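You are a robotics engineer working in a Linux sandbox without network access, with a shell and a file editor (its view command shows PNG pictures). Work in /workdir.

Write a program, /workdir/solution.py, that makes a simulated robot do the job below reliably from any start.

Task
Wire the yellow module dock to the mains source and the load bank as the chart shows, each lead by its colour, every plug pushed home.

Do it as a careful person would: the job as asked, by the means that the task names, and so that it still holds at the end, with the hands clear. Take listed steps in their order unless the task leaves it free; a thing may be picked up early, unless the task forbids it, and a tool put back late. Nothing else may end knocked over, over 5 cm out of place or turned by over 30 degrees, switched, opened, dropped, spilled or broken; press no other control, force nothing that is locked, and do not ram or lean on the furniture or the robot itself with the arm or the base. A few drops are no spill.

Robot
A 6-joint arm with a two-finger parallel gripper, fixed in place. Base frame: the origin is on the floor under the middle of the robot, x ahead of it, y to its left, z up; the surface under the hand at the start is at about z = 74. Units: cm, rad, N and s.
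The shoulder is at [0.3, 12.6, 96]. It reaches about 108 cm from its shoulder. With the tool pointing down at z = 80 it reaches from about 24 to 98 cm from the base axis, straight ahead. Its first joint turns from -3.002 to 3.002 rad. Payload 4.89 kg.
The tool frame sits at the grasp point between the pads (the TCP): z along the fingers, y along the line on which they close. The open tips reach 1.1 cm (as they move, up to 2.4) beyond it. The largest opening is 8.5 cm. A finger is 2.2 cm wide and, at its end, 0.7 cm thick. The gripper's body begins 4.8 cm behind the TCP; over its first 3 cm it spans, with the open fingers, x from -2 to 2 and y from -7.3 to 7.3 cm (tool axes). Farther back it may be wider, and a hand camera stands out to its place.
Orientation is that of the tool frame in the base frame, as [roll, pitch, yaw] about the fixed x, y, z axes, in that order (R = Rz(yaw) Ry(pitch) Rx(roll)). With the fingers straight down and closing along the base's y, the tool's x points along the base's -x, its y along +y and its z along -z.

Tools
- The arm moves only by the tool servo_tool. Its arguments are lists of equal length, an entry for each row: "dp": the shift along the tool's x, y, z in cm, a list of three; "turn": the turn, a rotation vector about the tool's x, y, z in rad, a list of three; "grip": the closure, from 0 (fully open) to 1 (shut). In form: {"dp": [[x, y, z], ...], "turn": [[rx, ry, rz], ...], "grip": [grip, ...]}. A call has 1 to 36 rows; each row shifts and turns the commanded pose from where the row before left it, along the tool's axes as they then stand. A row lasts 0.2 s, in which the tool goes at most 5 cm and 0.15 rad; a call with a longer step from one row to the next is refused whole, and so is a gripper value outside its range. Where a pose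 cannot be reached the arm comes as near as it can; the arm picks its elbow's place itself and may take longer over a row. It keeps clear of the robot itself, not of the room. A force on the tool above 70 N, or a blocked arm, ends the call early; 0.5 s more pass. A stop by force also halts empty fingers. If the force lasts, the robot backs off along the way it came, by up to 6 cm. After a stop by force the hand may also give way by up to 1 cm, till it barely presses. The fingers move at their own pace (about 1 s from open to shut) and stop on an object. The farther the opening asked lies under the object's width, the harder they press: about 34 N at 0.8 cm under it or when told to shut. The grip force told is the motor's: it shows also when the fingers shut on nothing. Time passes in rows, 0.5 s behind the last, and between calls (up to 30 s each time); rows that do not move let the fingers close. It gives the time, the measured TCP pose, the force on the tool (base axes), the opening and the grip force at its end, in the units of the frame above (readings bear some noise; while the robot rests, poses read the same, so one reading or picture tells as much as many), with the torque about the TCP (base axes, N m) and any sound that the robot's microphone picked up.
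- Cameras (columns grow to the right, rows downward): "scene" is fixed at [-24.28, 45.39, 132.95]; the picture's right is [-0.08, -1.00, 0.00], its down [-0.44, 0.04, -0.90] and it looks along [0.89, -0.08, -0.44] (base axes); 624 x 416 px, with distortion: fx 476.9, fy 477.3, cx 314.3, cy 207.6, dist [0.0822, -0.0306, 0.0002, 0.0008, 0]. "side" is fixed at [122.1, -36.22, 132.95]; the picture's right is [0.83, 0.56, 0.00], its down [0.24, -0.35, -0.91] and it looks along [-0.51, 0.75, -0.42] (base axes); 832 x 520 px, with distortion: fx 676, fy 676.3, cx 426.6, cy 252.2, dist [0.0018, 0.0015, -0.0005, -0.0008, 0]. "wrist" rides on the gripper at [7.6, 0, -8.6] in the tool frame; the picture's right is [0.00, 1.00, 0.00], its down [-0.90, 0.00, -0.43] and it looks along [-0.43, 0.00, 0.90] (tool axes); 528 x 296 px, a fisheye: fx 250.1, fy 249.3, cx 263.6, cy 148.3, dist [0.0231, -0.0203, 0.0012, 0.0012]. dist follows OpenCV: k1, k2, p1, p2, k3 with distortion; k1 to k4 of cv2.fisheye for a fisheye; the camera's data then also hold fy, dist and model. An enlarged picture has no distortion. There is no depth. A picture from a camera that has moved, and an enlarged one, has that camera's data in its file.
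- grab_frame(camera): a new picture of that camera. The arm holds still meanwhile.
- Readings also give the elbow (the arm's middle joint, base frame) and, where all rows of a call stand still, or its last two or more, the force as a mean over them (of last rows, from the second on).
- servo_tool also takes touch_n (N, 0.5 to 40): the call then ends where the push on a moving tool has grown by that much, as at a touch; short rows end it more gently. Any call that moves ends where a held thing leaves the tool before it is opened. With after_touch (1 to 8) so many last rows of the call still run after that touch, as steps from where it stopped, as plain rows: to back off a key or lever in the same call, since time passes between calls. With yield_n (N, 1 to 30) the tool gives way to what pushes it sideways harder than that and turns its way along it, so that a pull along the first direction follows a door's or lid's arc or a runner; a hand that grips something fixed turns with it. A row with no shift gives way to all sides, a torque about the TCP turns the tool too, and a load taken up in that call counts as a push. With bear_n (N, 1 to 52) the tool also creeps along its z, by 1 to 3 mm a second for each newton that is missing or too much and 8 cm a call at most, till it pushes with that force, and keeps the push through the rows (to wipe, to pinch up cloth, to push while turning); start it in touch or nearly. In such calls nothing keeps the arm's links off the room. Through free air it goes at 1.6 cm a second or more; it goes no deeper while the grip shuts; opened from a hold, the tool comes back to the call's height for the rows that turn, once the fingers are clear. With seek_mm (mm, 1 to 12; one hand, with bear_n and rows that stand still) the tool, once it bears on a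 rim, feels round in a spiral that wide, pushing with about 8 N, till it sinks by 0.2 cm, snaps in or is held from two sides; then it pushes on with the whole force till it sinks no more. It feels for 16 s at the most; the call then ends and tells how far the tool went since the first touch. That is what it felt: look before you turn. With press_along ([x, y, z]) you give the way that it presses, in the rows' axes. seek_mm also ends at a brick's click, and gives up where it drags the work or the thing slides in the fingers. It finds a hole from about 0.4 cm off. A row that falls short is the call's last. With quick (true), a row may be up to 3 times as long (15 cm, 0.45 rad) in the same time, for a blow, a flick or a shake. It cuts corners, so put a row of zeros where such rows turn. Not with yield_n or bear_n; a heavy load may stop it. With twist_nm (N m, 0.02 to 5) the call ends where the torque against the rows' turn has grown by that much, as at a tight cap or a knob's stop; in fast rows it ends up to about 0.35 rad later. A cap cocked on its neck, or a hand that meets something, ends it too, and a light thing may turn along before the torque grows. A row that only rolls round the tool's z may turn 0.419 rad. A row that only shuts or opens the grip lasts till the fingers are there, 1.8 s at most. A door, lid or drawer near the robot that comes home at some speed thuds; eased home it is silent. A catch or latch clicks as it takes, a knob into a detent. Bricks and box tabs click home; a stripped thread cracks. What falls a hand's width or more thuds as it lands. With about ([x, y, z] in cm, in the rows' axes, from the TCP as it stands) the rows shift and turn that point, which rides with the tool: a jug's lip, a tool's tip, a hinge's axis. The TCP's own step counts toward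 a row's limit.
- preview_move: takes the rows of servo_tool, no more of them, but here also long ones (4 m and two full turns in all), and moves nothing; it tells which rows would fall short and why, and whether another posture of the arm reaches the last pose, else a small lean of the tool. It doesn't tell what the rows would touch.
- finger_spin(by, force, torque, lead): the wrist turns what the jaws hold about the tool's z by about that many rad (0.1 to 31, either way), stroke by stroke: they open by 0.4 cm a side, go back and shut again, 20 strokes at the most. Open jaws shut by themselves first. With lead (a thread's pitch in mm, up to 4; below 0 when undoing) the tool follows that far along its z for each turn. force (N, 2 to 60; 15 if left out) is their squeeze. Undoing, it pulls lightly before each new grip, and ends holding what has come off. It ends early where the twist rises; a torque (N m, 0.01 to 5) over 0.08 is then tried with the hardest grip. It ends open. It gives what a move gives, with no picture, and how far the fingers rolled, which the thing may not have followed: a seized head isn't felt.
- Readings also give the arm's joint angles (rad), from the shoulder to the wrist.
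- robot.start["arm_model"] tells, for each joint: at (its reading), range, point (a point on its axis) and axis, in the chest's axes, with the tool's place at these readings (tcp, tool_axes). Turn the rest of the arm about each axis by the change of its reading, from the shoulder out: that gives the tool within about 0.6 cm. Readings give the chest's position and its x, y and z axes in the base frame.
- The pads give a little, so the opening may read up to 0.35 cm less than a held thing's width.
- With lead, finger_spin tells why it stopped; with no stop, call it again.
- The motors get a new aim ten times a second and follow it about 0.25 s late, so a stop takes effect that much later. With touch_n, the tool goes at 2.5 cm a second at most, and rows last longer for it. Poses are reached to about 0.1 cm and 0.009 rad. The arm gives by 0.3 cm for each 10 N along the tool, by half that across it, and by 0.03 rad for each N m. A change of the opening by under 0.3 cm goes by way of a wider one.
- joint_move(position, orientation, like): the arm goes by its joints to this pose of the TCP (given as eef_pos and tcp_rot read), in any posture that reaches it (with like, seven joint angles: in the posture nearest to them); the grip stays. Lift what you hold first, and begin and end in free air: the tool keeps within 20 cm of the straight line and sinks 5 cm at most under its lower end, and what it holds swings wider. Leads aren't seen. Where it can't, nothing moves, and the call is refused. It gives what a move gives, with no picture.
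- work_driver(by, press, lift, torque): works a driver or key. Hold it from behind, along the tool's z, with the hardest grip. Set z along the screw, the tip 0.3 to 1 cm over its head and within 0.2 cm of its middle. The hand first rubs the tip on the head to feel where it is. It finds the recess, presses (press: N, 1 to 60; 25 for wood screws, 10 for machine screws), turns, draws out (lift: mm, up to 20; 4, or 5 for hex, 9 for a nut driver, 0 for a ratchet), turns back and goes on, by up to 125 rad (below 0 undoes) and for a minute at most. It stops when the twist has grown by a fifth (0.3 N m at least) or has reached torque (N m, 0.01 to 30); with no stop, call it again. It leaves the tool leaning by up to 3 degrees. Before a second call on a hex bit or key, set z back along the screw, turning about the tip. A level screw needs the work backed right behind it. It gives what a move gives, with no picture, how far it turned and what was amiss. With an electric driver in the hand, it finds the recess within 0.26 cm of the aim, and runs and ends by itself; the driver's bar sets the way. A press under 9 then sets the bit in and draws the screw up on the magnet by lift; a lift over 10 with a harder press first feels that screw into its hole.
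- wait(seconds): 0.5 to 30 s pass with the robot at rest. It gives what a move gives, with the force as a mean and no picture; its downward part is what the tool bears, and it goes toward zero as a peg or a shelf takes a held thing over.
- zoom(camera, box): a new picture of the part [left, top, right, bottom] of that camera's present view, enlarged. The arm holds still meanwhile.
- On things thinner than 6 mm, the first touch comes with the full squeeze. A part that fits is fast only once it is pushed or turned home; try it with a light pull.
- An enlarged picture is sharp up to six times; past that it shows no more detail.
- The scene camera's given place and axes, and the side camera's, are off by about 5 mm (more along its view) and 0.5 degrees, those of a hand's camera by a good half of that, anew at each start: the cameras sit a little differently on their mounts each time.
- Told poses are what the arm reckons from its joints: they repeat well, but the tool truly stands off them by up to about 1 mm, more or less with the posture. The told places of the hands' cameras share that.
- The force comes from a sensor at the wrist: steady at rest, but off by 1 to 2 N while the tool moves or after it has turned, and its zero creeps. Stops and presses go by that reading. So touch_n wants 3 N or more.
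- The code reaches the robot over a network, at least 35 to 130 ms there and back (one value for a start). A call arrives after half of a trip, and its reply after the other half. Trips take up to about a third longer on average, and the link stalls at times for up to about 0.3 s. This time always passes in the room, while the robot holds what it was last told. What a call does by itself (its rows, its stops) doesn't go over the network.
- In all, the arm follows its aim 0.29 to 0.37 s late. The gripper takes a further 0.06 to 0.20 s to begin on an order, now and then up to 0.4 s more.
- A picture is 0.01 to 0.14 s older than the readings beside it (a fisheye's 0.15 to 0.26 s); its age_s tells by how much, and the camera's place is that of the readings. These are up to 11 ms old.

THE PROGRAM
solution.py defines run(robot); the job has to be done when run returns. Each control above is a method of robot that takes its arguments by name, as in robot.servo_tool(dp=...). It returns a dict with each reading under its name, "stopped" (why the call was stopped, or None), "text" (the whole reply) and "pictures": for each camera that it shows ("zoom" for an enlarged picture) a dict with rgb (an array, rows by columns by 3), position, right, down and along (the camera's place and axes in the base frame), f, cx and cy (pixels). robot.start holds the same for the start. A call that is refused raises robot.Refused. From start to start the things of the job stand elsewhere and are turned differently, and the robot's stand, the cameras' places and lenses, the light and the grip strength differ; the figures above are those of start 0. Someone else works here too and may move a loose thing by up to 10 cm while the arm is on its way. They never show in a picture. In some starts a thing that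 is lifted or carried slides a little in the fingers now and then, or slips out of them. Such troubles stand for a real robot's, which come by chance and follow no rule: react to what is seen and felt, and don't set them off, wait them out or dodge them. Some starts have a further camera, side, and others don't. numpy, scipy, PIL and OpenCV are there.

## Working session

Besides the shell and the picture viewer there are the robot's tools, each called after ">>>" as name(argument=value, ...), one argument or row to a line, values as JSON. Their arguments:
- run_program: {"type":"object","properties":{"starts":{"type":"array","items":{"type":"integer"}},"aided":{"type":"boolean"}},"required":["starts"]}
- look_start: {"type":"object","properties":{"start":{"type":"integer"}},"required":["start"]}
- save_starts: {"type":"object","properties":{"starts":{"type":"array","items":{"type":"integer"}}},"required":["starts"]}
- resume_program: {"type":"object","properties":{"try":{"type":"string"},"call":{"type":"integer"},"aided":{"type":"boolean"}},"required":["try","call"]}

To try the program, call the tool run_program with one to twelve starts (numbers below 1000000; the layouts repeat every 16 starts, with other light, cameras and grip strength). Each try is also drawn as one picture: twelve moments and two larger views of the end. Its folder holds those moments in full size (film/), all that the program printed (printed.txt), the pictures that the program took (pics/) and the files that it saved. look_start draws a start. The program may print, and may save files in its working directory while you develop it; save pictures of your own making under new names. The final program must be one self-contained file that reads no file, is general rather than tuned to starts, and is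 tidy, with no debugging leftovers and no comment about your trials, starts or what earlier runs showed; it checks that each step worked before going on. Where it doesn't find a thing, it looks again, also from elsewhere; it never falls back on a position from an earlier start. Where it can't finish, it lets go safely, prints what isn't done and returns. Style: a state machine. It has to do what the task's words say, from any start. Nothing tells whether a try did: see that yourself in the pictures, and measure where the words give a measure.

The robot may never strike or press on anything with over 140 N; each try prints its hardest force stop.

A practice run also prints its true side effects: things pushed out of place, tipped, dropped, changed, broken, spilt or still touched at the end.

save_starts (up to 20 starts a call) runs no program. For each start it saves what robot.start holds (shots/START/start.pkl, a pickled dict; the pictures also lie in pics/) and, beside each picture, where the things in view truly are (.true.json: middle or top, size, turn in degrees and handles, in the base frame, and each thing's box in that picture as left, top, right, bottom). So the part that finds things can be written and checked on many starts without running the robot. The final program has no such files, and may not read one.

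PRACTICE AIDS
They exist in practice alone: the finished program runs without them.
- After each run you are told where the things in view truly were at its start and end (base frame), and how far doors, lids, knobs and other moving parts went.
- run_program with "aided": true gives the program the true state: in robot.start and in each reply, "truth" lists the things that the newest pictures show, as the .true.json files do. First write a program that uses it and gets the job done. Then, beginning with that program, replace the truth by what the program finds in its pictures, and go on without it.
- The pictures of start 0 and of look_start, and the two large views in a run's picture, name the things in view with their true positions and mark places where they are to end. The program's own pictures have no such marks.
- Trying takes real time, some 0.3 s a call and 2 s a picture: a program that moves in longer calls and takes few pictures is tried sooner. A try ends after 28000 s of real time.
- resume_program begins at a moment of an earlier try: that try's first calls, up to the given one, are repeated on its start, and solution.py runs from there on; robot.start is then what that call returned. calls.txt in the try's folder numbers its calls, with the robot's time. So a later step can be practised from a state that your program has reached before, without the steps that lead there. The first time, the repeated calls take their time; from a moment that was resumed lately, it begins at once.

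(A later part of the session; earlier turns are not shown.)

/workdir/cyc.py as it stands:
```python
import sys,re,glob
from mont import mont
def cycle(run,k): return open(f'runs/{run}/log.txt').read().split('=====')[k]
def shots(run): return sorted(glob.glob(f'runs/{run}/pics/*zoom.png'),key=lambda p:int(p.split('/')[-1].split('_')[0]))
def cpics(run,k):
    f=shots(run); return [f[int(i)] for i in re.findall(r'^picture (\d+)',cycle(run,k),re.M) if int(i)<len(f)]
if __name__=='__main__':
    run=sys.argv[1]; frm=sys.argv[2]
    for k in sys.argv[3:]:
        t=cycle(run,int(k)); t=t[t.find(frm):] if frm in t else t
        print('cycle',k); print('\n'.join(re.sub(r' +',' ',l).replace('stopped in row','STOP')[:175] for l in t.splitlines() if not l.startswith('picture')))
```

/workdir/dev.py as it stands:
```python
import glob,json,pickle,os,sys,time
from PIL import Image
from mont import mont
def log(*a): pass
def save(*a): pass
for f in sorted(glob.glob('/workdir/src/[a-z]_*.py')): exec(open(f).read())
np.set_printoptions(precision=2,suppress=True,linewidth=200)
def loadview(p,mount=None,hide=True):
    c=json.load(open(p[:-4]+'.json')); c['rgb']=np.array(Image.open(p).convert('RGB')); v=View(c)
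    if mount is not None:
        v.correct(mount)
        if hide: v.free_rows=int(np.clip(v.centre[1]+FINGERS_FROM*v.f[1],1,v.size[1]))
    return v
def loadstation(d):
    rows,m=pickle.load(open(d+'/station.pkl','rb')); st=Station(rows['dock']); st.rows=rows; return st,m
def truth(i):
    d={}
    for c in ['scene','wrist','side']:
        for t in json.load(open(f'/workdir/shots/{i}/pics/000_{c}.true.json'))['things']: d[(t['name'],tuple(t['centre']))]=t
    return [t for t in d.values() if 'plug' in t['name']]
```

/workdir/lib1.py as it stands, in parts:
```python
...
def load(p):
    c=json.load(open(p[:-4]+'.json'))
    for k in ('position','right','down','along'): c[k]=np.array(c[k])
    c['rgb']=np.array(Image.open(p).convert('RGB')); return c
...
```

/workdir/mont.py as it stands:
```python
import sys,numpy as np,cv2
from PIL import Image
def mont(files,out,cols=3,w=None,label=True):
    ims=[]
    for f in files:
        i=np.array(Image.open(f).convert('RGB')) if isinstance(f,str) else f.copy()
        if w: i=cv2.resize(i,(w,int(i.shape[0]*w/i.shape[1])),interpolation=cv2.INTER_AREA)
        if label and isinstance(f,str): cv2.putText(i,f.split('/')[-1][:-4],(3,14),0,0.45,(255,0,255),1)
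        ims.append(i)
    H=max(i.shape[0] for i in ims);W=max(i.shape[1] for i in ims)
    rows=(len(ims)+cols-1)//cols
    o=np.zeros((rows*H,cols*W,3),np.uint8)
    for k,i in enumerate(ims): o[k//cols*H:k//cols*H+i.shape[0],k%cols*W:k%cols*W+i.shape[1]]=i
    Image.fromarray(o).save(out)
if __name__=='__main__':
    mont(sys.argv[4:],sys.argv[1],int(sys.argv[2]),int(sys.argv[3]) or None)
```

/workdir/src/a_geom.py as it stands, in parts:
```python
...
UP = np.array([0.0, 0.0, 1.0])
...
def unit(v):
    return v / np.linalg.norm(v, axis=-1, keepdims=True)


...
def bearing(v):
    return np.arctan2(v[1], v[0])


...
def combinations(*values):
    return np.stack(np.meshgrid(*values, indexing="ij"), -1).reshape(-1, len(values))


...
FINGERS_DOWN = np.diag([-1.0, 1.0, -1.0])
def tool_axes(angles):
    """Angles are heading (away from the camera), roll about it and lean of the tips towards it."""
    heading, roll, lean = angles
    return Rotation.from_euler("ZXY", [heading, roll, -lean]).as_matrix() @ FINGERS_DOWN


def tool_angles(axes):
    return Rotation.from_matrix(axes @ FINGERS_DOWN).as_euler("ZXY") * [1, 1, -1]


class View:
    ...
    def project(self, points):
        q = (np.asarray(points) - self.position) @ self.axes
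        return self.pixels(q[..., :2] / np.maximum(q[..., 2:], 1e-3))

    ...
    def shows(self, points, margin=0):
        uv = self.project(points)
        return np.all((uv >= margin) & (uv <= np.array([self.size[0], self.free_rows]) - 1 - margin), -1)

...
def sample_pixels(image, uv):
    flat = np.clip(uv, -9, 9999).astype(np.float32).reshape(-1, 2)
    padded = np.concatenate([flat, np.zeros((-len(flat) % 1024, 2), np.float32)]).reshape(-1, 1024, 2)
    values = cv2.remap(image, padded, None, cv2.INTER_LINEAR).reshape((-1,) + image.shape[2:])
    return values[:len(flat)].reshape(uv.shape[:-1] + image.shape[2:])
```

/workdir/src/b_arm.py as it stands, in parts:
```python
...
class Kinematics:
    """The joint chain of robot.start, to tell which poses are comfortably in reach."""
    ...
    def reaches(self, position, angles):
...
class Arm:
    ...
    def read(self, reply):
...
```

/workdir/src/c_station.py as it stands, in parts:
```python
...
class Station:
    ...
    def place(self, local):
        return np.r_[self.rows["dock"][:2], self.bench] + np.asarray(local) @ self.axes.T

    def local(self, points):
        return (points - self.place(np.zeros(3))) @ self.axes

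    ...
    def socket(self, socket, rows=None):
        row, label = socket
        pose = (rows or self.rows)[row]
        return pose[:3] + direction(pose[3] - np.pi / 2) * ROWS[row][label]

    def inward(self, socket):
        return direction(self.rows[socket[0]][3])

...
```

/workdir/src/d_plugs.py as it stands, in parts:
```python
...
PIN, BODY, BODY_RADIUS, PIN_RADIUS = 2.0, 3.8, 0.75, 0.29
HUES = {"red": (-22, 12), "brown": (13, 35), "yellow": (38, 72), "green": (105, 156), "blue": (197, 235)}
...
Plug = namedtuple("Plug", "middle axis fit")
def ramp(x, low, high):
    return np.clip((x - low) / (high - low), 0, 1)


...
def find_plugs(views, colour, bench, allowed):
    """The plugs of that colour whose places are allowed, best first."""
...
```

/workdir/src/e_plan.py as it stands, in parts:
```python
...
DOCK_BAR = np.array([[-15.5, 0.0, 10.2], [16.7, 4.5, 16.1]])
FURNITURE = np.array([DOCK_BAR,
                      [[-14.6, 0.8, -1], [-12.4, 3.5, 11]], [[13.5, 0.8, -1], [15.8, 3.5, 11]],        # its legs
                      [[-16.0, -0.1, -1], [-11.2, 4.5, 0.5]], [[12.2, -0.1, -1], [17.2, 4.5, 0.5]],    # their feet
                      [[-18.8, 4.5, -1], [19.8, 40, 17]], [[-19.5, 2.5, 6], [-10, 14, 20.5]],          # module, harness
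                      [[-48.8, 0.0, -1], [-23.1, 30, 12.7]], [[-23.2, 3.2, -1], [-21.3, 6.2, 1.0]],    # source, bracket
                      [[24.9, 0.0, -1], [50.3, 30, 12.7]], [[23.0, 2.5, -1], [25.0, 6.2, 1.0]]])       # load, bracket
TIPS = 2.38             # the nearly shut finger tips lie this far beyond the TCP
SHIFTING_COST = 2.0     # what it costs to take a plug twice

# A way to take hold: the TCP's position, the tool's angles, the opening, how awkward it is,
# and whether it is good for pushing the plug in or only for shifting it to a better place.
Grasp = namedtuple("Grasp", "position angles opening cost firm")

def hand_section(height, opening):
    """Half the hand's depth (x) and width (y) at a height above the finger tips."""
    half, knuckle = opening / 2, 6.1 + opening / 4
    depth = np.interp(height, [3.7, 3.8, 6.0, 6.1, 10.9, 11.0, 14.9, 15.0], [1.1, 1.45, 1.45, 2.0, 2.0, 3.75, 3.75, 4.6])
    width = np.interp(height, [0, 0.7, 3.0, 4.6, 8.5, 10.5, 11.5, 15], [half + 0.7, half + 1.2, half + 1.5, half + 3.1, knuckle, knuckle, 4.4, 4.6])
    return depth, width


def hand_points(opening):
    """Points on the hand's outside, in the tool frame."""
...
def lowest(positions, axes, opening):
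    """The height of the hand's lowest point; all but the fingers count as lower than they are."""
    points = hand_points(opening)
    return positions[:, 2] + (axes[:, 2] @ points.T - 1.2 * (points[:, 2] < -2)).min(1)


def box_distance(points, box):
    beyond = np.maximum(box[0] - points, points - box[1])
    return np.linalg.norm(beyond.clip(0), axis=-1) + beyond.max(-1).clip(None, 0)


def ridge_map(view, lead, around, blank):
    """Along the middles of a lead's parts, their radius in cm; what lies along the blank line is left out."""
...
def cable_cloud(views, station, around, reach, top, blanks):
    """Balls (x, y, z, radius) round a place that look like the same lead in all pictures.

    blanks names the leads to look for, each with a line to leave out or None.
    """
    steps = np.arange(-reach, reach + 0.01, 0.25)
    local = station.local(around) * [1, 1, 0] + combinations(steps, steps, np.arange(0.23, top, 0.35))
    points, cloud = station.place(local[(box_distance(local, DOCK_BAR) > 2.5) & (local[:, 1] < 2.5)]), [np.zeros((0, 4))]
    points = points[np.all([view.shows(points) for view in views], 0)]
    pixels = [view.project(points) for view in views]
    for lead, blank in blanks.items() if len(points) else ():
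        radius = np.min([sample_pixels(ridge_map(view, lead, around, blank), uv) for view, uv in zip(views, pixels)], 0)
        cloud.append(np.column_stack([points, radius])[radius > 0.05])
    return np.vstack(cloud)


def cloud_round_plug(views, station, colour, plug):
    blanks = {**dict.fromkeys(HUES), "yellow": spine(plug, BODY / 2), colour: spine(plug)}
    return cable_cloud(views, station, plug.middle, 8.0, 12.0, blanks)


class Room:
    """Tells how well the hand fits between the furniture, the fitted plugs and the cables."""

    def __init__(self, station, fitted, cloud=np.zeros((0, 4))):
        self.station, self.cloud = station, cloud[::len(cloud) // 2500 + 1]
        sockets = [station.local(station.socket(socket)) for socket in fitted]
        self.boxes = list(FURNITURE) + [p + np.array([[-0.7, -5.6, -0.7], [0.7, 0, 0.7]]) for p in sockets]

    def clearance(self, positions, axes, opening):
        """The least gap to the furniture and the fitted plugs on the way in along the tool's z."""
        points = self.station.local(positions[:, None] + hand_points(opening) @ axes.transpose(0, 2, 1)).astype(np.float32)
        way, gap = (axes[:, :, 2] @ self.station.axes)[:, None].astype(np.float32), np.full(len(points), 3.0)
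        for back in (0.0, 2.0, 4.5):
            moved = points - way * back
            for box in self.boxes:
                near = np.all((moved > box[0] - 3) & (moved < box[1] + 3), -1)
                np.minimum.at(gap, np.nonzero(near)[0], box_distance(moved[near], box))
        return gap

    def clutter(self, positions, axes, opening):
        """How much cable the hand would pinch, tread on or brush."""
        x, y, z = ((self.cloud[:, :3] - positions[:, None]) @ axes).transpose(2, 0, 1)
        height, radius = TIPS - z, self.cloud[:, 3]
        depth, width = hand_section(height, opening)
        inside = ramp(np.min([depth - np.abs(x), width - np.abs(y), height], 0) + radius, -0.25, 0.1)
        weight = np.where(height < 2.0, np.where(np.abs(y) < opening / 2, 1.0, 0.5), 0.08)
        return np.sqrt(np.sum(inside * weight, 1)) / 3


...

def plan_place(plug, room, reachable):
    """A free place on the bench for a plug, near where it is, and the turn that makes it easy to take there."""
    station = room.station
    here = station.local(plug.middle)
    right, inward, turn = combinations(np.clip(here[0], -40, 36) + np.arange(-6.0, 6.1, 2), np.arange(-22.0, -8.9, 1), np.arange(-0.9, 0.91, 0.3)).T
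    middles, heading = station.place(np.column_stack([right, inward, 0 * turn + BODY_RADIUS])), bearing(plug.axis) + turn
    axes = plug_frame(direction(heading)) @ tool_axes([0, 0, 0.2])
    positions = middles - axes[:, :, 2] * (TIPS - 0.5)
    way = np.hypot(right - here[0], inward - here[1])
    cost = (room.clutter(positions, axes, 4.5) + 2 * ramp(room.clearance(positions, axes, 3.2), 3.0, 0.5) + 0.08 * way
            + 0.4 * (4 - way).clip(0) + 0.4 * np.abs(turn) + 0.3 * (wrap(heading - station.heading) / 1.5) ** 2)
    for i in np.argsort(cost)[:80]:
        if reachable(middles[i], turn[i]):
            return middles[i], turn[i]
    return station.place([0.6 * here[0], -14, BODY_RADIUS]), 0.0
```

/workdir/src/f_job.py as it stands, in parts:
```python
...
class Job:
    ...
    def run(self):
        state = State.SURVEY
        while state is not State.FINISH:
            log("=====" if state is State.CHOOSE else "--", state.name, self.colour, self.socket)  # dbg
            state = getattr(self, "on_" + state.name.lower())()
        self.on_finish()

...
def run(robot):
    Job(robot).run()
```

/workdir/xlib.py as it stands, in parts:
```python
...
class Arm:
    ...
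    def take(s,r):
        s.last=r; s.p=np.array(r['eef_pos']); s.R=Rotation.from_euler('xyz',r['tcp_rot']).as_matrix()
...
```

```bash
cd /workdir && python3 cyc.py 012_start2 "close" 2 3 6 | cut -c1-170; python3 cyc.py 012_start4 "close" 5 | cut -c1-170
```

```text
cycle 2
close [-0.29 -3.42 0.72] [ 0.99 -0.13 0.01] fit 1.00 (array([-0.91, 0.4 , -0.14]), 2.1, 3.68, False)
-- GRASP red ('dock', 'W')
move 112.6 [59.31 35.86 95.42] [-0.91 0.4 -0.14] err [ 0.03 -0.04 0.07] F [-0.35 2.97 -2.43] w 2.05 snap 
move 114.5 [61.89 40.07 84.48] [-0.91 0.4 -0.14] err [-0.06 0.02 -0.01] F [-0.1 3.2 -2.55] w 2.05 snap 
move 117.2 [62.75 41.48 80.84] [-0.91 0.4 -0.14] err [ 0.03 -0.01 -0.02] F [-0.15 -0.29 -0.19] w 2.05 snap 
hover [ 0.06 -0.12 -0. ] -0.00 fit 1.00
move 119.1 [63.16 42.12 78.83] [-0.91 0.4 -0.14] err [0.01 0.02 0.02] F [ 0.2 -0.4 -0.6] w 2.05 snap 
move 121.2 [63.55 42.76 77.19] [-0.91 0.4 -0.14] err [-0.02 0.02 0.01] F [-0.08 0.18 0.11] w 2.05 snap 
move 122.7 [63.53 42.78 77.2 ] [-0.91 0.4 -0.14] err [-0.05 -0.02 0.15] F [-0.63 -0.22 2.19] w 0.0 snap STOP 2: the held thing left the tool; th
move 124.4 [63.48 42.76 77.35] [-0.91 0.4 -0.14] err [0.01 0.01 0. ] F [-0.06 0.48 0.09] w 2.08 snap 
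move 126.3 [59.95 37.25 91.95] [-0.91 0.4 -0.14] err [0.02 0.01 0.01] F [ 0.08 0.09 -0.25] w 2.08 snap 
cycle 3
close [-0.23 -2.93 0.68] [ 1. -0.03 0.01] fit 0.99 (array([-0.81, 0.5 , 0.01]), 2.1, 4.01, False)
-- GRASP red ('dock', 'W')
move 156.3 [56. 37.52 94.68] [-0.81 0.5 0.01] err [ 0.04 0.01 -0.03] F [ 0.06 0.45 -0.24] w 2.08 snap 
move 158.0 [60.22 41.43 84.15] [-0.81 0.5 0.01] err [ 0.06 -0.09 -0.01] F [ 0.38 0.4 -0.21] w 2.08 snap 
move 160.7 [61.62 42.74 80.64] [-0.81 0.5 0.01] err [-0. 0.04 -0.07] F [-0.49 0.45 -0.1 ] w 2.08 snap 
hover [ 0.04 -0.09 -0. ] -0.00 fit 1.00
move 162.6 [62.36 43.36 78.71] [-0.81 0.5 0.01] err [-0.01 -0.02 0.04] F [ 0.4 -0.1 0.4] w 2.08 snap 
move 164.7 [62.99 43.95 77.13] [-0.81 0.5 0.01] err [-0.06 -0.04 0. ] F [-0.14 -0.4 -0.3 ] w 2.08 snap 
move 166.1 [62.93 43.91 77.13] [-0.81 0.5 0.01] err [-0.02 0. 0.19] F [-0.56 -0.52 1.62] w 0.0 snap STOP 3: the held thing left the tool; th
move 168.0 [62.91 43.91 77.32] [-0.81 0.5 0.02] err [0. 0. 0.] F [-0.19 -0.12 -0.34] w 2.08 snap 
move 169.9 [57.27 38.85 91.41] [-0.81 0.5 0.02] err [-0.02 0.01 -0.05] F [-0.35 -0.53 -0.73] w 2.08 snap 
cycle 6
close [-10.53 -6.3 0.67] [0.97 0.25 0.01] fit 1.00 (array([-0.53, 0. , 0.31]), 2.4, 1.79, True)
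-- GRASP yellow ('source', 'U')
move 285.1 [47.23 54.08 95.84] [-0.53 0. 0.31] err [-0.02 0.02 -0.05] F [-0.89 -1.39 0.61] w 2.4 snap 
move 286.7 [50.4 52.22 84.41] [-0.53 0. 0.31] err [-0.03 0.03 0.01] F [-0.39 -0.94 -0.02] w 2.4 snap 
move 289.4 [51.46 51.6 80.61] [-0.53 0. 0.31] err [0. 0.02 0. ] F [ 0.41 -0.12 0.45] w 2.4 snap 
hover [ 0.03 -0.09 -0. ] 0.00 fit 1.00
move 291.4 [52.02 51.17 78.51] [-0.53 0. 0.31] err [ 0.03 -0.03 0.05] F [-0.4 0.3 -0.2] w 2.4 snap 
move 293.5 [52.5 50.89 76.8 ] [-0.53 0. 0.31] err [-0.04 -0.01 -0.07] F [ 0.36 -0.14 0.27] w 2.4 snap 
move 295.1 [52.46 50.88 76.73] [-0.53 -0. 0.31] err [ 0. -0.02 0.01] F [ 0.35 -0.15 -0.22] w 1.47 snap 
-- CARRY yellow ('source', 'U')
move 300.8 [27. 63.17 89.13] [ 0.79 0. -0.15] err [-0.07 -0.02 -0.11] F [ 2.37 -1.48 2.87] w 1.44 snap 
held [-1. 0. 2.39 0.3 ] firm [-1.04 0.05 2.39] 0.29 0.64 slipped [-0.97 0.05 2.41] 0.20 0.82
-- ENTER yellow ('source', 'U')
move 302.9 [32.52 68.65 85.08] [0.79 0. 0.21] err [-0.02 0.02 -0.04] F [ 0.5 -1.4 2.2] w 1.44 snap 
move 304.9 [34.14 70.29 84.08] [0.79 0. 0.21] err [ 0.01 0.01 -0.04] F [ 1.09 -0.6 -0.22] w 1.44 snap 
move 306.2 [34.28 70.43 84.08] [0.79 0. 0.21] err [0.04 0.03 0.06] F [ 0.77 -0.6 -0.41] w 1.44 snap 
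move 308.9 [35.48 71.63 84.08] [0.79 0. 0.21] err [-0.11 -0.07 -0.04] F [-3. -1. 0.5] w 1.44 snap 
poke (0, 0) depth 1.07
-- PUSH yellow ('source', 'U')
move 311.6 [36.52 72.72 84.04] [0.79 0. 0.21] err [-0.46 -0.46 -0.05] F [-1.1 -1.2 -0.1] w 1.44 snap STOP 10: the force on the tool changed b
move 313.3 [35.78 71.98 83.99] [ 0.79 -0. 0.19] err [ 0.03 -0.02 -0.02] F [0.88 0.14 1.07] w 2.91 snap 
move 314.8 [35.46 71.61 89.97] [ 0.79 -0. 0.19] err [ 0.01 0.05 -0.03] F [ 0.3 -0.4 0.05] w 2.94 snap 
pushed yellow ('source', 'U') depth 2.02 proud -0.00 fit 1.00 snap
cycle 5
close [-8.22 -5.34 0.77] [ 0.99 -0.12 0.06] fit 0.90 (array([-0.89, 0.3 , -0.09]), 2.1, 2.51, False)
-- GRASP yellow ('source', 'U')
move 257.6 [57.23 38.47 96.01] [-0.89 0.3 -0.09] err [ 0.04 -0.01 0.06] F [-0.48 0.16 -0.46] w 2.07 snap 
move 259.5 [59.27 41.55 84.59] [-0.89 0.3 -0.09] err [-0.04 -0.04 -0.09] F [-0.52 0.31 -0.67] w 2.07 snap 
move 262.1 [59.95 42.57 80.78] [-0.89 0.3 -0.09] err [-0.03 -0.01 0.05] F [ 0.33 -0.01 0.46] w 2.07 snap 
hover [-0.03 -0.13 0. ] -0.01 fit 1.00
move 264.0 [60.2 43.08 78.69] [-0.89 0.3 -0.09] err [-0. 0.03 -0.02] F [-0.1 0. 0.3] w 2.07 snap 
move 266.1 [60.51 43.54 76.98] [-0.89 0.3 -0.09] err [ 0.02 -0.02 0.08] F [-0.17 -0.2 1.33] w 2.07 snap 
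move 267.8 [60.53 43.52 77.06] [-0.89 0.3 -0.1 ] err [ 0.02 -0.03 0.29] F [-1.59 -0.99 6.51] w 1.0 snap 
-- SET_DOWN yellow ('source', 'U')
place [ -6.22 -10.37 3.2 ] [-0.59 0.3 -0.16]
move 269.4 [57.94 40.37 79.2 ] [-0.59 0.3 -0.16] err [ 1.79 2.38 -1.63] F [ 0. -0.3 0.6] w 0.0 snap STOP 3: the held thing left the tool; th
move 271.1 [59.73 42.75 77.57] [-0.89 0.3 -0.1 ] err [ 0. 0.01 -0.01] F [0.44 0.19 0.06] w 2.4 snap 
move 272.9 [57.05 38.65 92.79] [-0.89 0.3 -0.1 ] err [-0.03 0.04 -0.02] F [-0.16 -0.1 -0.16] w 2.4 snap 
```

```bash
cd /workdir && python3 -c "
from cyc import *
a=cpics('012_start4',16); b=cpics('012_start2',2); c=cpics('012_start4',10)
print(a,b,c)
mont([a[0],a[3],a[6],b[1],b[4],c[4]],'pics/m.png',3,480)
"; tail -3 runs/012_start4/calls.txt | cut -c1-200; nproc
```

```text
['runs/012_start4/pics/455_zoom.png', 'runs/012_start4/pics/457_zoom.png', 'runs/012_start4/pics/460_zoom.png', 'runs/012_start4/pics/462_zoom.png', 'runs/012_start4/pics/464_zoom.png', 'runs/012_start4/pics/466_zoom.png', 'runs/012_start4/pics/470_zoom.png'] ['runs/012_start2/pics/060_zoom.png', 'runs/012_start2/pics/062_zoom.png', 'runs/012_start2/pics/065_zoom.png', 'runs/012_start2/pics/068_zoom.png', 'runs/012_start2/pics/070_zoom.png', 'runs/012_start2/pics/073_zoom.png', 'runs/012_start2/pics/078_zoom.png'] ['runs/012_start4/pics/295_zoom.png', 'runs/012_start4/pics/297_zoom.png', 'runs/012_start4/pics/299_zoom.png', 'runs/012_start4/pics/301_zoom.png', 'runs/012_start4/pics/303_zoom.png', 'runs/012_start4/pics/306_zoom.png', 'runs/012_start4/pics/310_zoom.png']
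727 1370.1 s servo_tool
728 1370.2 s zoom
729 1373.8 s servo_tool
2
```

View /workdir/pics/m.png

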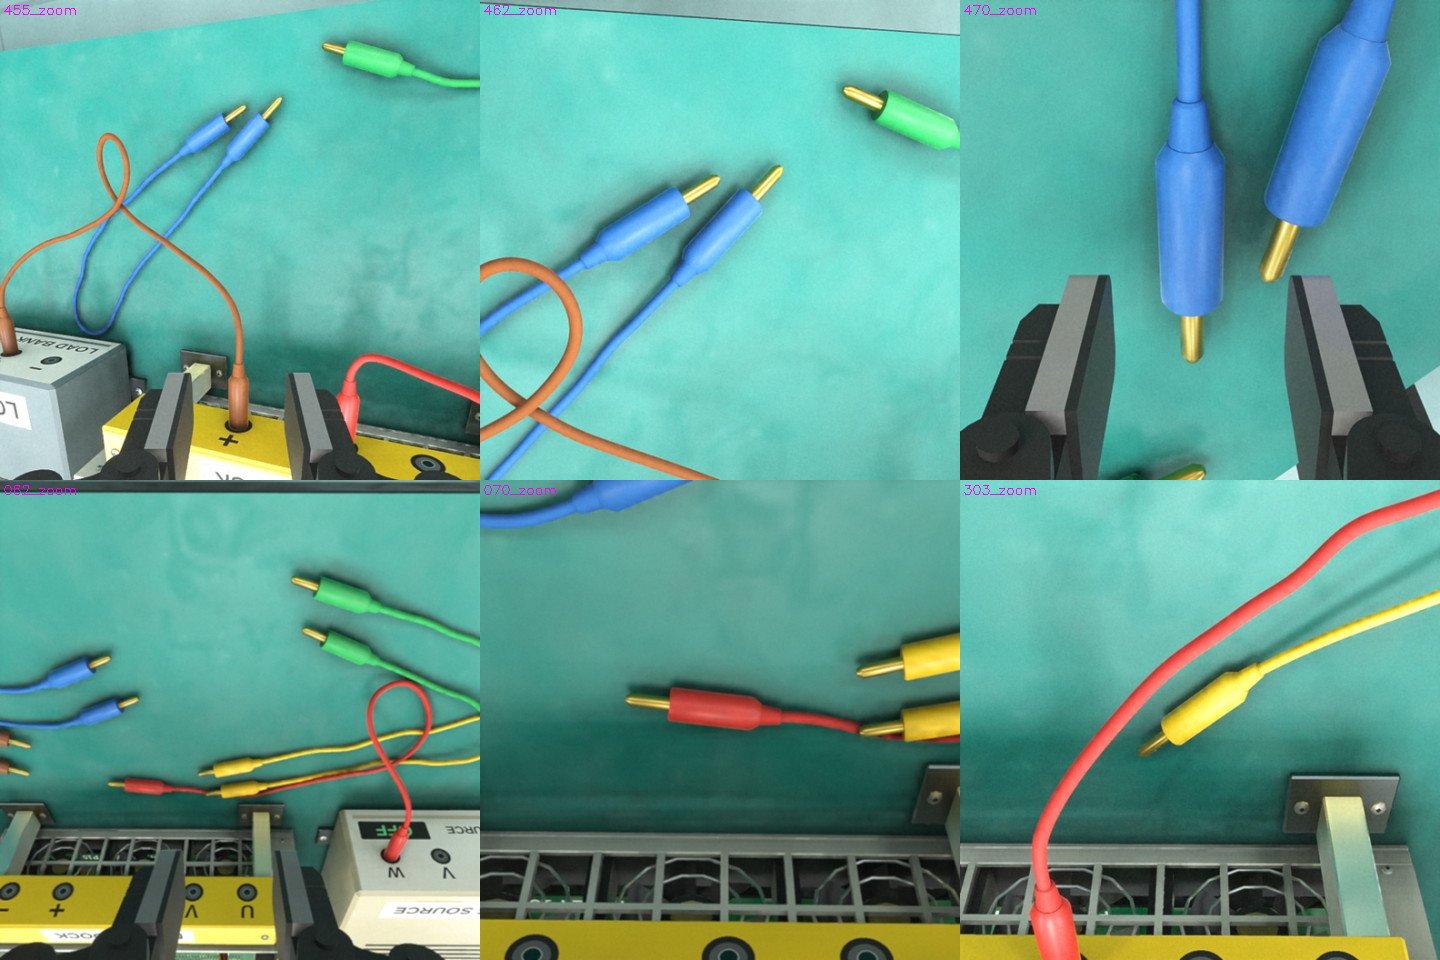

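```bash
cd /workdir && cp -r src src_012 && python3 - <<'E'
s=open('src/e_plan.py').read()
head=s[:s.index('class Room:')]
head=head.replace('''# A way to take hold: the TCP's position, the tool's angles, the opening, how awkward it is,
# and whether it is good for pushing the plug in or only for shifting it to a better place.
Grasp = namedtuple("Grasp", "position angles opening cost firm")''','''# A way to take hold: the TCP's position, the tool's angles, the opening, how awkward it is, what is
# taken ("firm": the body, fit for pushing it in; "plug" or "cable": good only for shifting the plug
# to a better place), and by how much the closing fingers will turn it.
Grasp = namedtuple("Grasp", "position angles opening cost kind turn")''')
head=head.replace('''    """Balls (x, y, z, radius) round a place that look like the same lead in all pictures.

    blanks names the leads to look for, each with a line to leave out or None.
    """''','''    """For each lead, the balls (x, y, z, radius) round a place that look like it in all pictures.

    blanks names the leads to look for, each with a line to leave out or None.
    """''')
old=head[head.index('    points, cloud = station.place'):head.index('def cloud_round_plug')]
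head=head.replace(old,'''    points = station.place(local[(box_distance(local, DOCK_BAR) > 2.5) & (local[:, 1] < 2.5)])
    points = points[np.all([view.shows(points) for view in views], 0)]
    pixels, cloud = [view.project(points) for view in views], dict.fromkeys(blanks, np.zeros((0, 4)))
    for lead, blank in blanks.items() if len(points) else ():
        radius = np.min([sample_pixels(ridge_map(view, lead, around, blank), uv) for view, uv in zip(views, pixels)], 0)
        cloud[lead] = np.column_stack([points, radius])[radius > 0.05]
    return cloud


''')
head=head.replace("return cable_cloud(views, station, plug.middle, 8.0, 12.0, blanks)","return cable_cloud(views, station, plug.middle, 12.0, 13.0, blanks)")
body='''def plug_balls(plug):
    """Balls (x, y, z, radius) that stand for the part of a plug that would stop a finger coming down."""
    along = np.arange(-BODY / 2 - 1.2, BODY / 2 + PIN, 0.4)
    return np.column_stack([plug.middle + along[:, None] * plug.axis, np.where(np.abs(along) < BODY / 2 - 0.2, 0.55, 0.25)])


def in_tool_frames(points, positions, axes):
    """x, y and the height above the finger tips of points, for each pose of the hand."""
    x, y, z = ((points - positions[:, None]) @ axes).transpose(2, 0, 1)
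    return x, y, TIPS - z


class Room:
    """Tells how well the hand fits between the furniture, the plugs and the cables.

    failed holds the grasps that did not work, so that others are tried.
    """

    def __init__(self, station, fitted, cloud=None, plugs=(), failed=()):
        self.station, self.cloud, self.plugs, self.failed = station, cloud or {}, plugs, failed
        balls = np.vstack([np.zeros((0, 4)), *self.cloud.values()])
        self.balls = balls[::len(balls) // 3000 + 1]
        sockets = [station.local(station.socket(socket)) for socket in fitted]
        self.boxes = list(FURNITURE) + [p + np.array([[-0.7, -5.6, -0.7], [0.7, 0, 0.7]]) for p in sockets]

    def clearance(self, positions, axes, opening):
        """The least gap to the furniture and the fitted plugs on the way in along the tool's z."""
        points = self.station.local(positions[:, None] + hand_points(opening) @ axes.transpose(0, 2, 1)).astype(np.float32)
        way, gap = (axes[:, :, 2] @ self.station.axes)[:, None].astype(np.float32), np.full(len(points), 3.0)
        for back in (0.0, 2.0, 4.5):
            moved = points - way * back
            for box in self.boxes:
                near = np.all((moved > box[0] - 3) & (moved < box[1] + 3), -1)
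                np.minimum.at(gap, np.nonzero(near)[0], box_distance(moved[near], box))
        return gap

    def meets_plug(self, positions, axes, opening, target):
        """Whether the fingers would land on a loose plug other than the target, or take it too."""
        balls = np.vstack([np.zeros((0, 4))] + [plug_balls(plug) for plug in self.plugs if plug is not target])
        x, y, height = in_tool_frames(balls[:, :3], positions, axes)
        return np.any(np.min([1.1 - np.abs(x), opening / 2 + 0.7 - np.abs(y), height], 0) + balls[:, 3] > 0, 1)

    def clutter(self, positions, axes, opening, balls=None):
        """How much cable the hand would pinch, tread on, brush or get under."""
        balls = self.balls if balls is None else balls
        x, y, height = in_tool_frames(balls[:, :3], positions, axes)
        depth, width = hand_section(height, opening)
        inside = ramp(np.min([depth - np.abs(x), width - np.abs(y), height], 0) + balls[:, 3], -0.25, 0.1)
        weight = np.where(height < 2.0, np.where(np.abs(y) < opening / 2, 1.0, 0.5), np.where(height < 6.0, 0.08, 0.2))
        return np.sqrt(np.sum(inside * weight, 1)) / 3

    def repeats(self, positions, axes):
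        """How often a grasp like this one has failed."""
        tips, count = positions + axes[:, :, 2] * TIPS, np.zeros(len(positions))
        for grasp in self.failed:
            tried = tool_axes(grasp.angles)
            apart = np.linalg.norm(tips - grasp.position - tried[:, 2] * TIPS, axis=1) + 2 * np.linalg.norm(axes - tried, axis=(1, 2))
            count += 1 / (1 + (apart / 1.5) ** 2)
        return count


def plug_frame(axis):
    side = unit(np.cross(UP, axis))
    return np.stack([axis, side, np.cross(axis, side)], -1)


def grasps_across(part, room, kind, facing, turn, opening, radius, rolls, leans, shifts, awkward, balls=None):
    """Grasps across a plug or a piece of cable of that radius, as deep as the bench allows.

    With a turn the fingers come down askew and wider apart, and turn the part as they close.
    awkward gives the cost from roll, lean, shift along the part and the pads' reach past its axis.
    """
    roll, lean, shift = combinations(rolls, leans, shifts).T
    opening += 2.2 * abs(np.tan(turn)) + 2 * radius * (1 / np.cos(turn) - 1)
    heading = np.full(len(roll), turn + (facing < 0) * np.pi)
    axes = plug_frame(part.axis) @ Rotation.from_euler("ZXY", np.column_stack([heading, roll, -lean])).as_matrix() @ FINGERS_DOWN
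    positions = part.middle + shift[:, None] * part.axis - axes[:, :, 2] * (TIPS - 0.5)
    sink = (room.station.bench + 0.1 - lowest(positions, axes, opening)).clip(0) / np.maximum(-axes[:, 2, 2], 0.1)
    positions = positions - axes[:, :, 2] * sink[:, None]
    cost = awkward(roll, lean, shift, 0.5 - sink + 0.6 * np.abs(np.tan(lean))) + room.repeats(positions, axes)
    keep = np.isfinite(cost) & ~room.meets_plug(positions, axes, opening, part)
    positions, axes, cost = positions[keep], axes[keep], cost[keep]
    gap = room.clearance(positions, axes, opening)
    positions, axes, cost = positions[gap > 0.3], axes[gap > 0.3], (cost + 0.8 * ramp(gap, 1.2, 0.3))[gap > 0.3]
    cost = cost + room.clutter(positions, axes, opening, balls)
    return [Grasp(positions[i], tool_angles(axes[i]), opening, float(cost[i]), kind, turn) for i in np.argsort(cost)[:12]]


def shallow(overlap, good, least):
    """The cost of pads that barely reach past the axis of what they take."""
    return np.where(overlap < least, np.inf, 2.5 * ramp(overlap, good, least))


def firm_grasps(plug, room, turns):
    """Grasps across the plug's body from which it can be pushed into a socket."""
    for turn, opening in combinations(turns, [3.2, 2.3]):
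        def awkward(roll, lean, shift, overlap):
            return (4 * (lean - 0.2) ** 2 + 2 * roll ** 2 + 0.4 * (shift + 0.5) ** 2 + 0.3 * (3.2 - opening)
                    + 1.2 * abs(turn) + shallow(overlap, 0.45, 0.18))

        yield from grasps_across(plug, room, "firm", 1, turn, opening, BODY_RADIUS, np.linspace(-0.3, 0.3, 11),
                                 [0.0, 0.1, 0.2, 0.3, 0.42], [0.0, -0.5, -1.0, -1.4], awkward)


def shifting_grasps(plug, room):
    """Holds of any kind on the plug, its pin or its sleeve, good enough to draw it aside."""
    holds = [(2.2, BODY_RADIUS, [-1.6, -0.6, 0.5, 1.5]), (1.5, 0.35, [-3.8, 3.2])]
    for facing, turn in combinations([1, -1], [0.0, -0.45, 0.45, -0.75, 0.75, -0.95, 0.95]):
        for opening, radius, shifts in holds:
            def awkward(roll, lean, shift, overlap):
                return (SHIFTING_COST + lean ** 2 + 2 * roll ** 2 + 0.05 * shift ** 2 + 0.1 * (facing < 0)
                        + 0.8 * turn ** 2 + shallow(overlap, 0.35, 0.05))

            yield from grasps_across(plug, room, "plug", facing, turn, opening, radius, np.linspace(-0.3, 0.3, 7),
                                     np.linspace(-0.45, 0.6, 8), shifts, awkward)


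def cable_pieces(balls, bench, rear):
    """Short straight pieces of a cable that lie on the bench, the nearest to a plug's rear end first."""
    points = balls[(balls[:, 2] < bench + 0.4) & (balls[:, 3] > 0.12) & (balls[:, 3] < 0.42), :3]
    pieces = []
    for point in points[np.argsort(np.linalg.norm(points - rear, axis=1))]:
        near = points[np.linalg.norm(points - point, axis=1) < 1.2]
        if len(pieces) < 10 and len(near) > 7 and all(np.linalg.norm(piece.middle - point) > 1.5 for piece in pieces):
            _, spread, ways = np.linalg.svd(near - near.mean(0))
            if spread[1] < 0.35 * spread[0]:
                pieces.append(Plug(near.mean(0), ways[0], 1.0))
    return pieces


def cable_grasps(plug, room, colour):
    """Pinches on the plug's cable, by which the plug can be towed."""
    rear = plug.middle - plug.axis * (BODY / 2 + 2)
    for piece in cable_pieces(room.cloud.get(colour, np.zeros((0, 4))), room.station.bench, rear):
        offsets = room.balls[:, :3] - piece.middle
        others = room.balls[np.linalg.norm(np.cross(offsets, piece.axis), axis=1) > 0.6]
        astray = np.linalg.norm(piece.middle - rear) + 3 * np.linalg.norm(np.cross(piece.middle - rear, plug.axis))
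        for facing, turn in combinations([1, -1], [0.0, -0.7, 0.7]):
            def awkward(roll, lean, shift, overlap):
                return SHIFTING_COST + 0.8 + lean ** 2 + 0.1 * astray + 0.8 * turn ** 2

            yield from grasps_across(piece, room, "cable", facing, turn, 1.6, 0.3, [0.0], np.linspace(-0.45, 0.6, 8), [0.0], awkward, others)


def plan_grasp(plug, colour, room, kinematics):
    """The least awkward grasp in reach; each further family is tried only if it may be better."""
    best = None
    for least, family in [(0.0, firm_grasps(plug, room, [0.0])), (0.5, firm_grasps(plug, room, [-0.3, 0.3, -0.55, 0.55])),
                          (SHIFTING_COST, shifting_grasps(plug, room)), (SHIFTING_COST + 1, cable_grasps(plug, room, colour))]:
        if best is None or best.cost > least:
            options = sorted([*family, *filter(None, [best])], key=lambda grasp: grasp.cost)[:80]
            best = next((grasp for grasp in options if kinematics.reaches(grasp.position, grasp.angles)), best)
    return best


'''
tail=s[s.index('def plan_place'):]
open('src/e_plan.py','w').write(head+body+tail)
E
cat > t14.py <<'E'
from dev import *
from cyc import cpics
def case(run,k,colour,near,fitted):
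    st,m=loadstation('runs/'+run); kin=Kinematics(pickle.load(open(f'shots/{int(run.split("start")[1])%16}/start.pkl','rb')))
    views=[loadview(p,m) for p in cpics(run,k)[3:6]]
    def loose(p):
        l=st.local(p); f=(l[...,1]<4)&(np.min([box_distance(l,b) for b in FURNITURE],0)>0)
        for so in fitted: f&=np.linalg.norm(p-st.socket(so)+st.inward(so)*3,axis=-1)>3
        return f
    t=time.time(); plugs={c:find_plugs(views,c,st.bench,loose) for c in HUES}; allp=sum(plugs.values(),[]); t1=time.time()
    for plug in plugs[colour]:
        t2=time.time(); cloud=cloud_round_plug(views,st,colour,plug); t3=time.time()
        failed=[]
        print(run,k,st.local(plug.middle),plug.axis@st.axes,'%.2f'%plug.fit,len(allp),'t %.1f %.1f'%(t1-t,t3-t2),{c:len(v) for c,v in cloud.items()})
        for i in range(4):
            room=Room(st,fitted,cloud,allp,failed); t4=time.time(); g=plan_grasp(plug,colour,room,kin)
            if not g: print('   none'); break
            print('   ',g.kind,'cost %.2f turn %.2f open %.1f'%(g.cost,g.turn,g.opening),g.angles-[bearing(plug.axis),0,0],(g.position+tool_axes(g.angles)[:,2]*TIPS-plug.middle)@plug_frame(plug.axis),'t %.1f'%(time.time()-t4)); failed.append(g)
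S=lambda *l:[('source' if c[0]=='s' else 'dock' if c[0]=='d' else 'load',c[1]) for c in l]
case('012_start4',16,'blue',None,S('sU','dU','sW','dW','sV','l+','d+'))
case('012_start2',2,'red',None,S('sW'))
case('012_start4',5,'yellow',None,S('sW','dW'))
case('012_start4',8,'yellow',None,S('sW','dW','sV','dV'))
E
python3 t14.py
```

```text
012_start4 16 [ 10.11 -21.21   0.77] [-0.72 -0.69  0.01] 1.00 3 t 0.7 1.3 {'red': 0, 'brown': 108, 'yellow': 20, 'green': 17, 'blue': 222}
    plug cost 2.53 turn 0.00 open 1.5 [0.   0.1  0.01] [ 3.2   0.05 -0.5 ] t 0.7
    plug cost 2.68 turn 0.00 open 1.5 [-3.14  0.   -0.01] [ 3.2  0.  -0.5] t 0.6
    plug cost 2.74 turn -0.75 open 4.8 [-0.75  0.    0.01] [ 1.5  0.  -0.5] t 0.6
    plug cost 2.91 turn -0.75 open 4.8 [-3.89 -0.   -0.01] [ 1.5  0.  -0.5] t 0.6
012_start4 16 [ 13.78 -21.59   0.76] [-0.87 -0.49  0.01] 1.00 3 t 0.7 1.1 {'red': 0, 'brown': 102, 'yellow': 26, 'green': 0, 'blue': 243}
    firm cost 0.40 turn 0.00 open 3.2 [-0.    0.    0.21] [-0.91 -0.   -0.42] t 0.1
    firm cost 1.22 turn 0.00 open 3.2 [-0.   -0.06  0.11] [-0.46 -0.02 -0.4 ] t 0.4
    firm cost 1.91 turn 0.00 open 3.2 [-0.   -0.06  0.01] [-1.4  -0.03 -0.5 ] t 0.4
    firm cost 2.22 turn -0.30 open 3.1 [-0.3   0.    0.31] [ 0.09 -0.03 -0.32] t 1.0
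012_start2 2 [-0.29 -3.42  0.72] [ 0.99 -0.13  0.01] 1.00 3 t 1.2 1.1 {'red': 39, 'brown': 0, 'yellow': 90, 'green': 0, 'blue': 39}
    plug cost 2.92 turn -0.75 open 4.8 [ 2.39 -0.    0.6 ] [ 0.5  -0.    0.01] t 1.1
    plug cost 3.29 turn 0.95 open 6.4 [ 0.95 -0.    0.6 ] [ 1.49 -0.01  0.02] t 1.2
    plug cost 3.42 turn -0.95 open 6.4 [ 2.19 -0.    0.45] [-1.63  0.05 -0.12] t 1.2
    plug cost 3.73 turn -0.75 open 3.8 [ 2.39 -0.    0.45] [ 3.15  0.05 -0.15] t 1.2
012_start4 5 [-7.71 -1.51  0.74] [1.   0.05 0.01] 0.90 3 t 1.9 1.0 {'red': 3, 'brown': 0, 'yellow': 290, 'green': 0, 'blue': 0}
    plug cost 4.15 turn 0.95 open 5.1 [ 0.95 -0.01  0.61] [ 3.21  0.01 -0.02] t 1.8
    cable cost 5.13 turn 0.70 open 3.6 [ 0.54 -0.    0.45] [-7.4  -2.91 -0.06] t 1.6
    plug cost 5.17 turn 0.95 open 5.1 [ 0.95 -0.01  0.61] [ 3.21  0.01 -0.02] t 1.6
    cable cost 5.30 turn 0.00 open 1.6 [ 3.05  0.   -0.3 ] [-8.84 -2.61 -0.19] t 1.6
012_start4 5 [-8.22 -5.34  0.77] [ 0.99 -0.12  0.06] 0.90 3 t 1.9 1.0 {'red': 3, 'brown': 0, 'yellow': 333, 'green': 0, 'blue': 0}
    plug cost 2.98 turn 0.00 open 1.5 [0.02 0.3  0.06] [ 3.2   0.11 -0.36] t 1.2
    plug cost 3.15 turn 0.00 open 1.5 [ 3.16 -0.3  -0.06] [ 3.2   0.11 -0.36] t 1.5
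    plug cost 3.32 turn 0.45 open 3.4 [0.45 0.08 0.5 ] [ 1.52  0.02 -0.05] t 1.5
    plug cost 3.47 turn 0.00 open 2.2 [ 3.15 -0.2   0.09] [ 0.46  0.05 -0.24] t 1.5
012_start4 5 [-0.09  1.28  9.8 ] [ 0.95 -0.27  0.12] 0.59 3 t 1.9 1.2 {'red': 0, 'brown': 0, 'yellow': 227, 'green': 0, 'blue': 0}
   none
012_start4 8 [-7.71 -1.49  0.72] [1.   0.05 0.01] 0.85 3 t 3.3 0.9 {'red': 23, 'brown': 0, 'yellow': 219, 'green': 58, 'blue': 0}
    cable cost 4.96 turn 0.00 open 1.6 [-0.12  0.    0.15] [-9.91 -2.75 -0.31] t 1.6
    cable cost 5.02 turn 0.00 open 1.6 [ 3.03  0.   -0.15] [-9.91 -2.75 -0.31] t 1.6
    cable cost 5.22 turn 0.70 open 3.6 [0.52 0.   0.45] [-7.05 -3.17 -0.04] t 1.6
    cable cost 5.43 turn 0.70 open 3.6 [ 3.66  0.   -0.45] [-7.05 -3.17 -0.04] t 1.6
012_start4 8 [-8.13 -5.43  0.74] [ 0.99 -0.1   0.04] 0.83 3 t 3.3 1.0 {'red': 29, 'brown': 0, 'yellow': 235, 'green': 61, 'blue': 0}
    plug cost 3.67 turn 0.45 open 3.4 [ 0.45 -0.02  0.64] [ 0.48 -0.01  0.04] t 1.5
    plug cost 3.91 turn -0.45 open 2.6 [ 2.7  -0.12  0.56] [ 3.23 -0.02  0.05] t 1.5
    cable cost 4.32 turn 0.70 open 3.6 [0.8 0.  0.6] [-6.87 -0.37  0.26] t 1.2
    plug cost 4.37 turn 0.75 open 4.8 [ 0.75 -0.03  0.63] [ 1.48 -0.02  0.03] t 1.1
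012_start4 8 [1.06 1.71 8.54] [-0.7  -0.13  0.71] 0.54 3 t 3.3 0.9 {'red': 0, 'brown': 0, 'yellow': 158, 'green': 54, 'blue': 0}
   none
```

```bash
cd /workdir && cat > t15.py <<'E'
from dev import *
from cyc import cpics
img=np.full((900,1400,3),255,np.uint8)
col={'red':(220,0,0),'yellow':(200,170,0),'green':(0,160,0),'brown':(130,70,20),'blue':(0,60,220)}
for j,(run,k,k2) in enumerate([('012_start0',6,10),('012_start1',6,12),('012_start2',11,15),('012_start3',6,11),('012_start5',6,10)]):
    st,m=loadstation('runs/'+run)
    for kk,s0 in((k,-14),(k2,14)):
        views=[loadview('%s'%p,m) for p in cpics(run,kk)[:3]]
        cl=cable_cloud(views,st,st.place([s0,-15,0]),16,14,dict.fromkeys(HUES))
        for c,b in cl.items():
            l=st.local(b[:,:3])
            for p in l[b[:,3]>0.15]:
                if (c in('brown','blue'))!=(s0>0): continue
                if p[2]>2: cv2.circle(img,(int(700+p[0]*16),int(20-p[1]*14)),1,col[c],-1)
                cv2.circle(img,(int(20+list(HUES).index(c)*270-p[1]*9),int(880-p[2]*18)),1,col[c],-1)
for s in range(-40,41,10): cv2.line(img,(700+s*16,0),(700+s*16,480),(200,200,200)); cv2.putText(img,str(s),(700+s*16,495),0,0.4,(0,0,0))
for n in range(0,31,5): cv2.line(img,(0,20+n*14),(1400,20+n*14),(200,200,200)); cv2.putText(img,str(-n),(2,20+n*14),0,0.4,(0,0,0))
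for i in range(5):
    for n in range(0,30,5): cv2.line(img,(20+i*270+n*9,600),(20+i*270+n*9,880),(200,200,200)); cv2.putText(img,str(-n),(15+i*270+n*9,895),0,0.35,(0,0,0))
for z in range(0,16,5): cv2.line(img,(0,880-z*18),(1400,880-z*18),(200,200,200))
Image.fromarray(img).save('pics/m.png')
E
python3 t15.py
```

```text
(no output)
```

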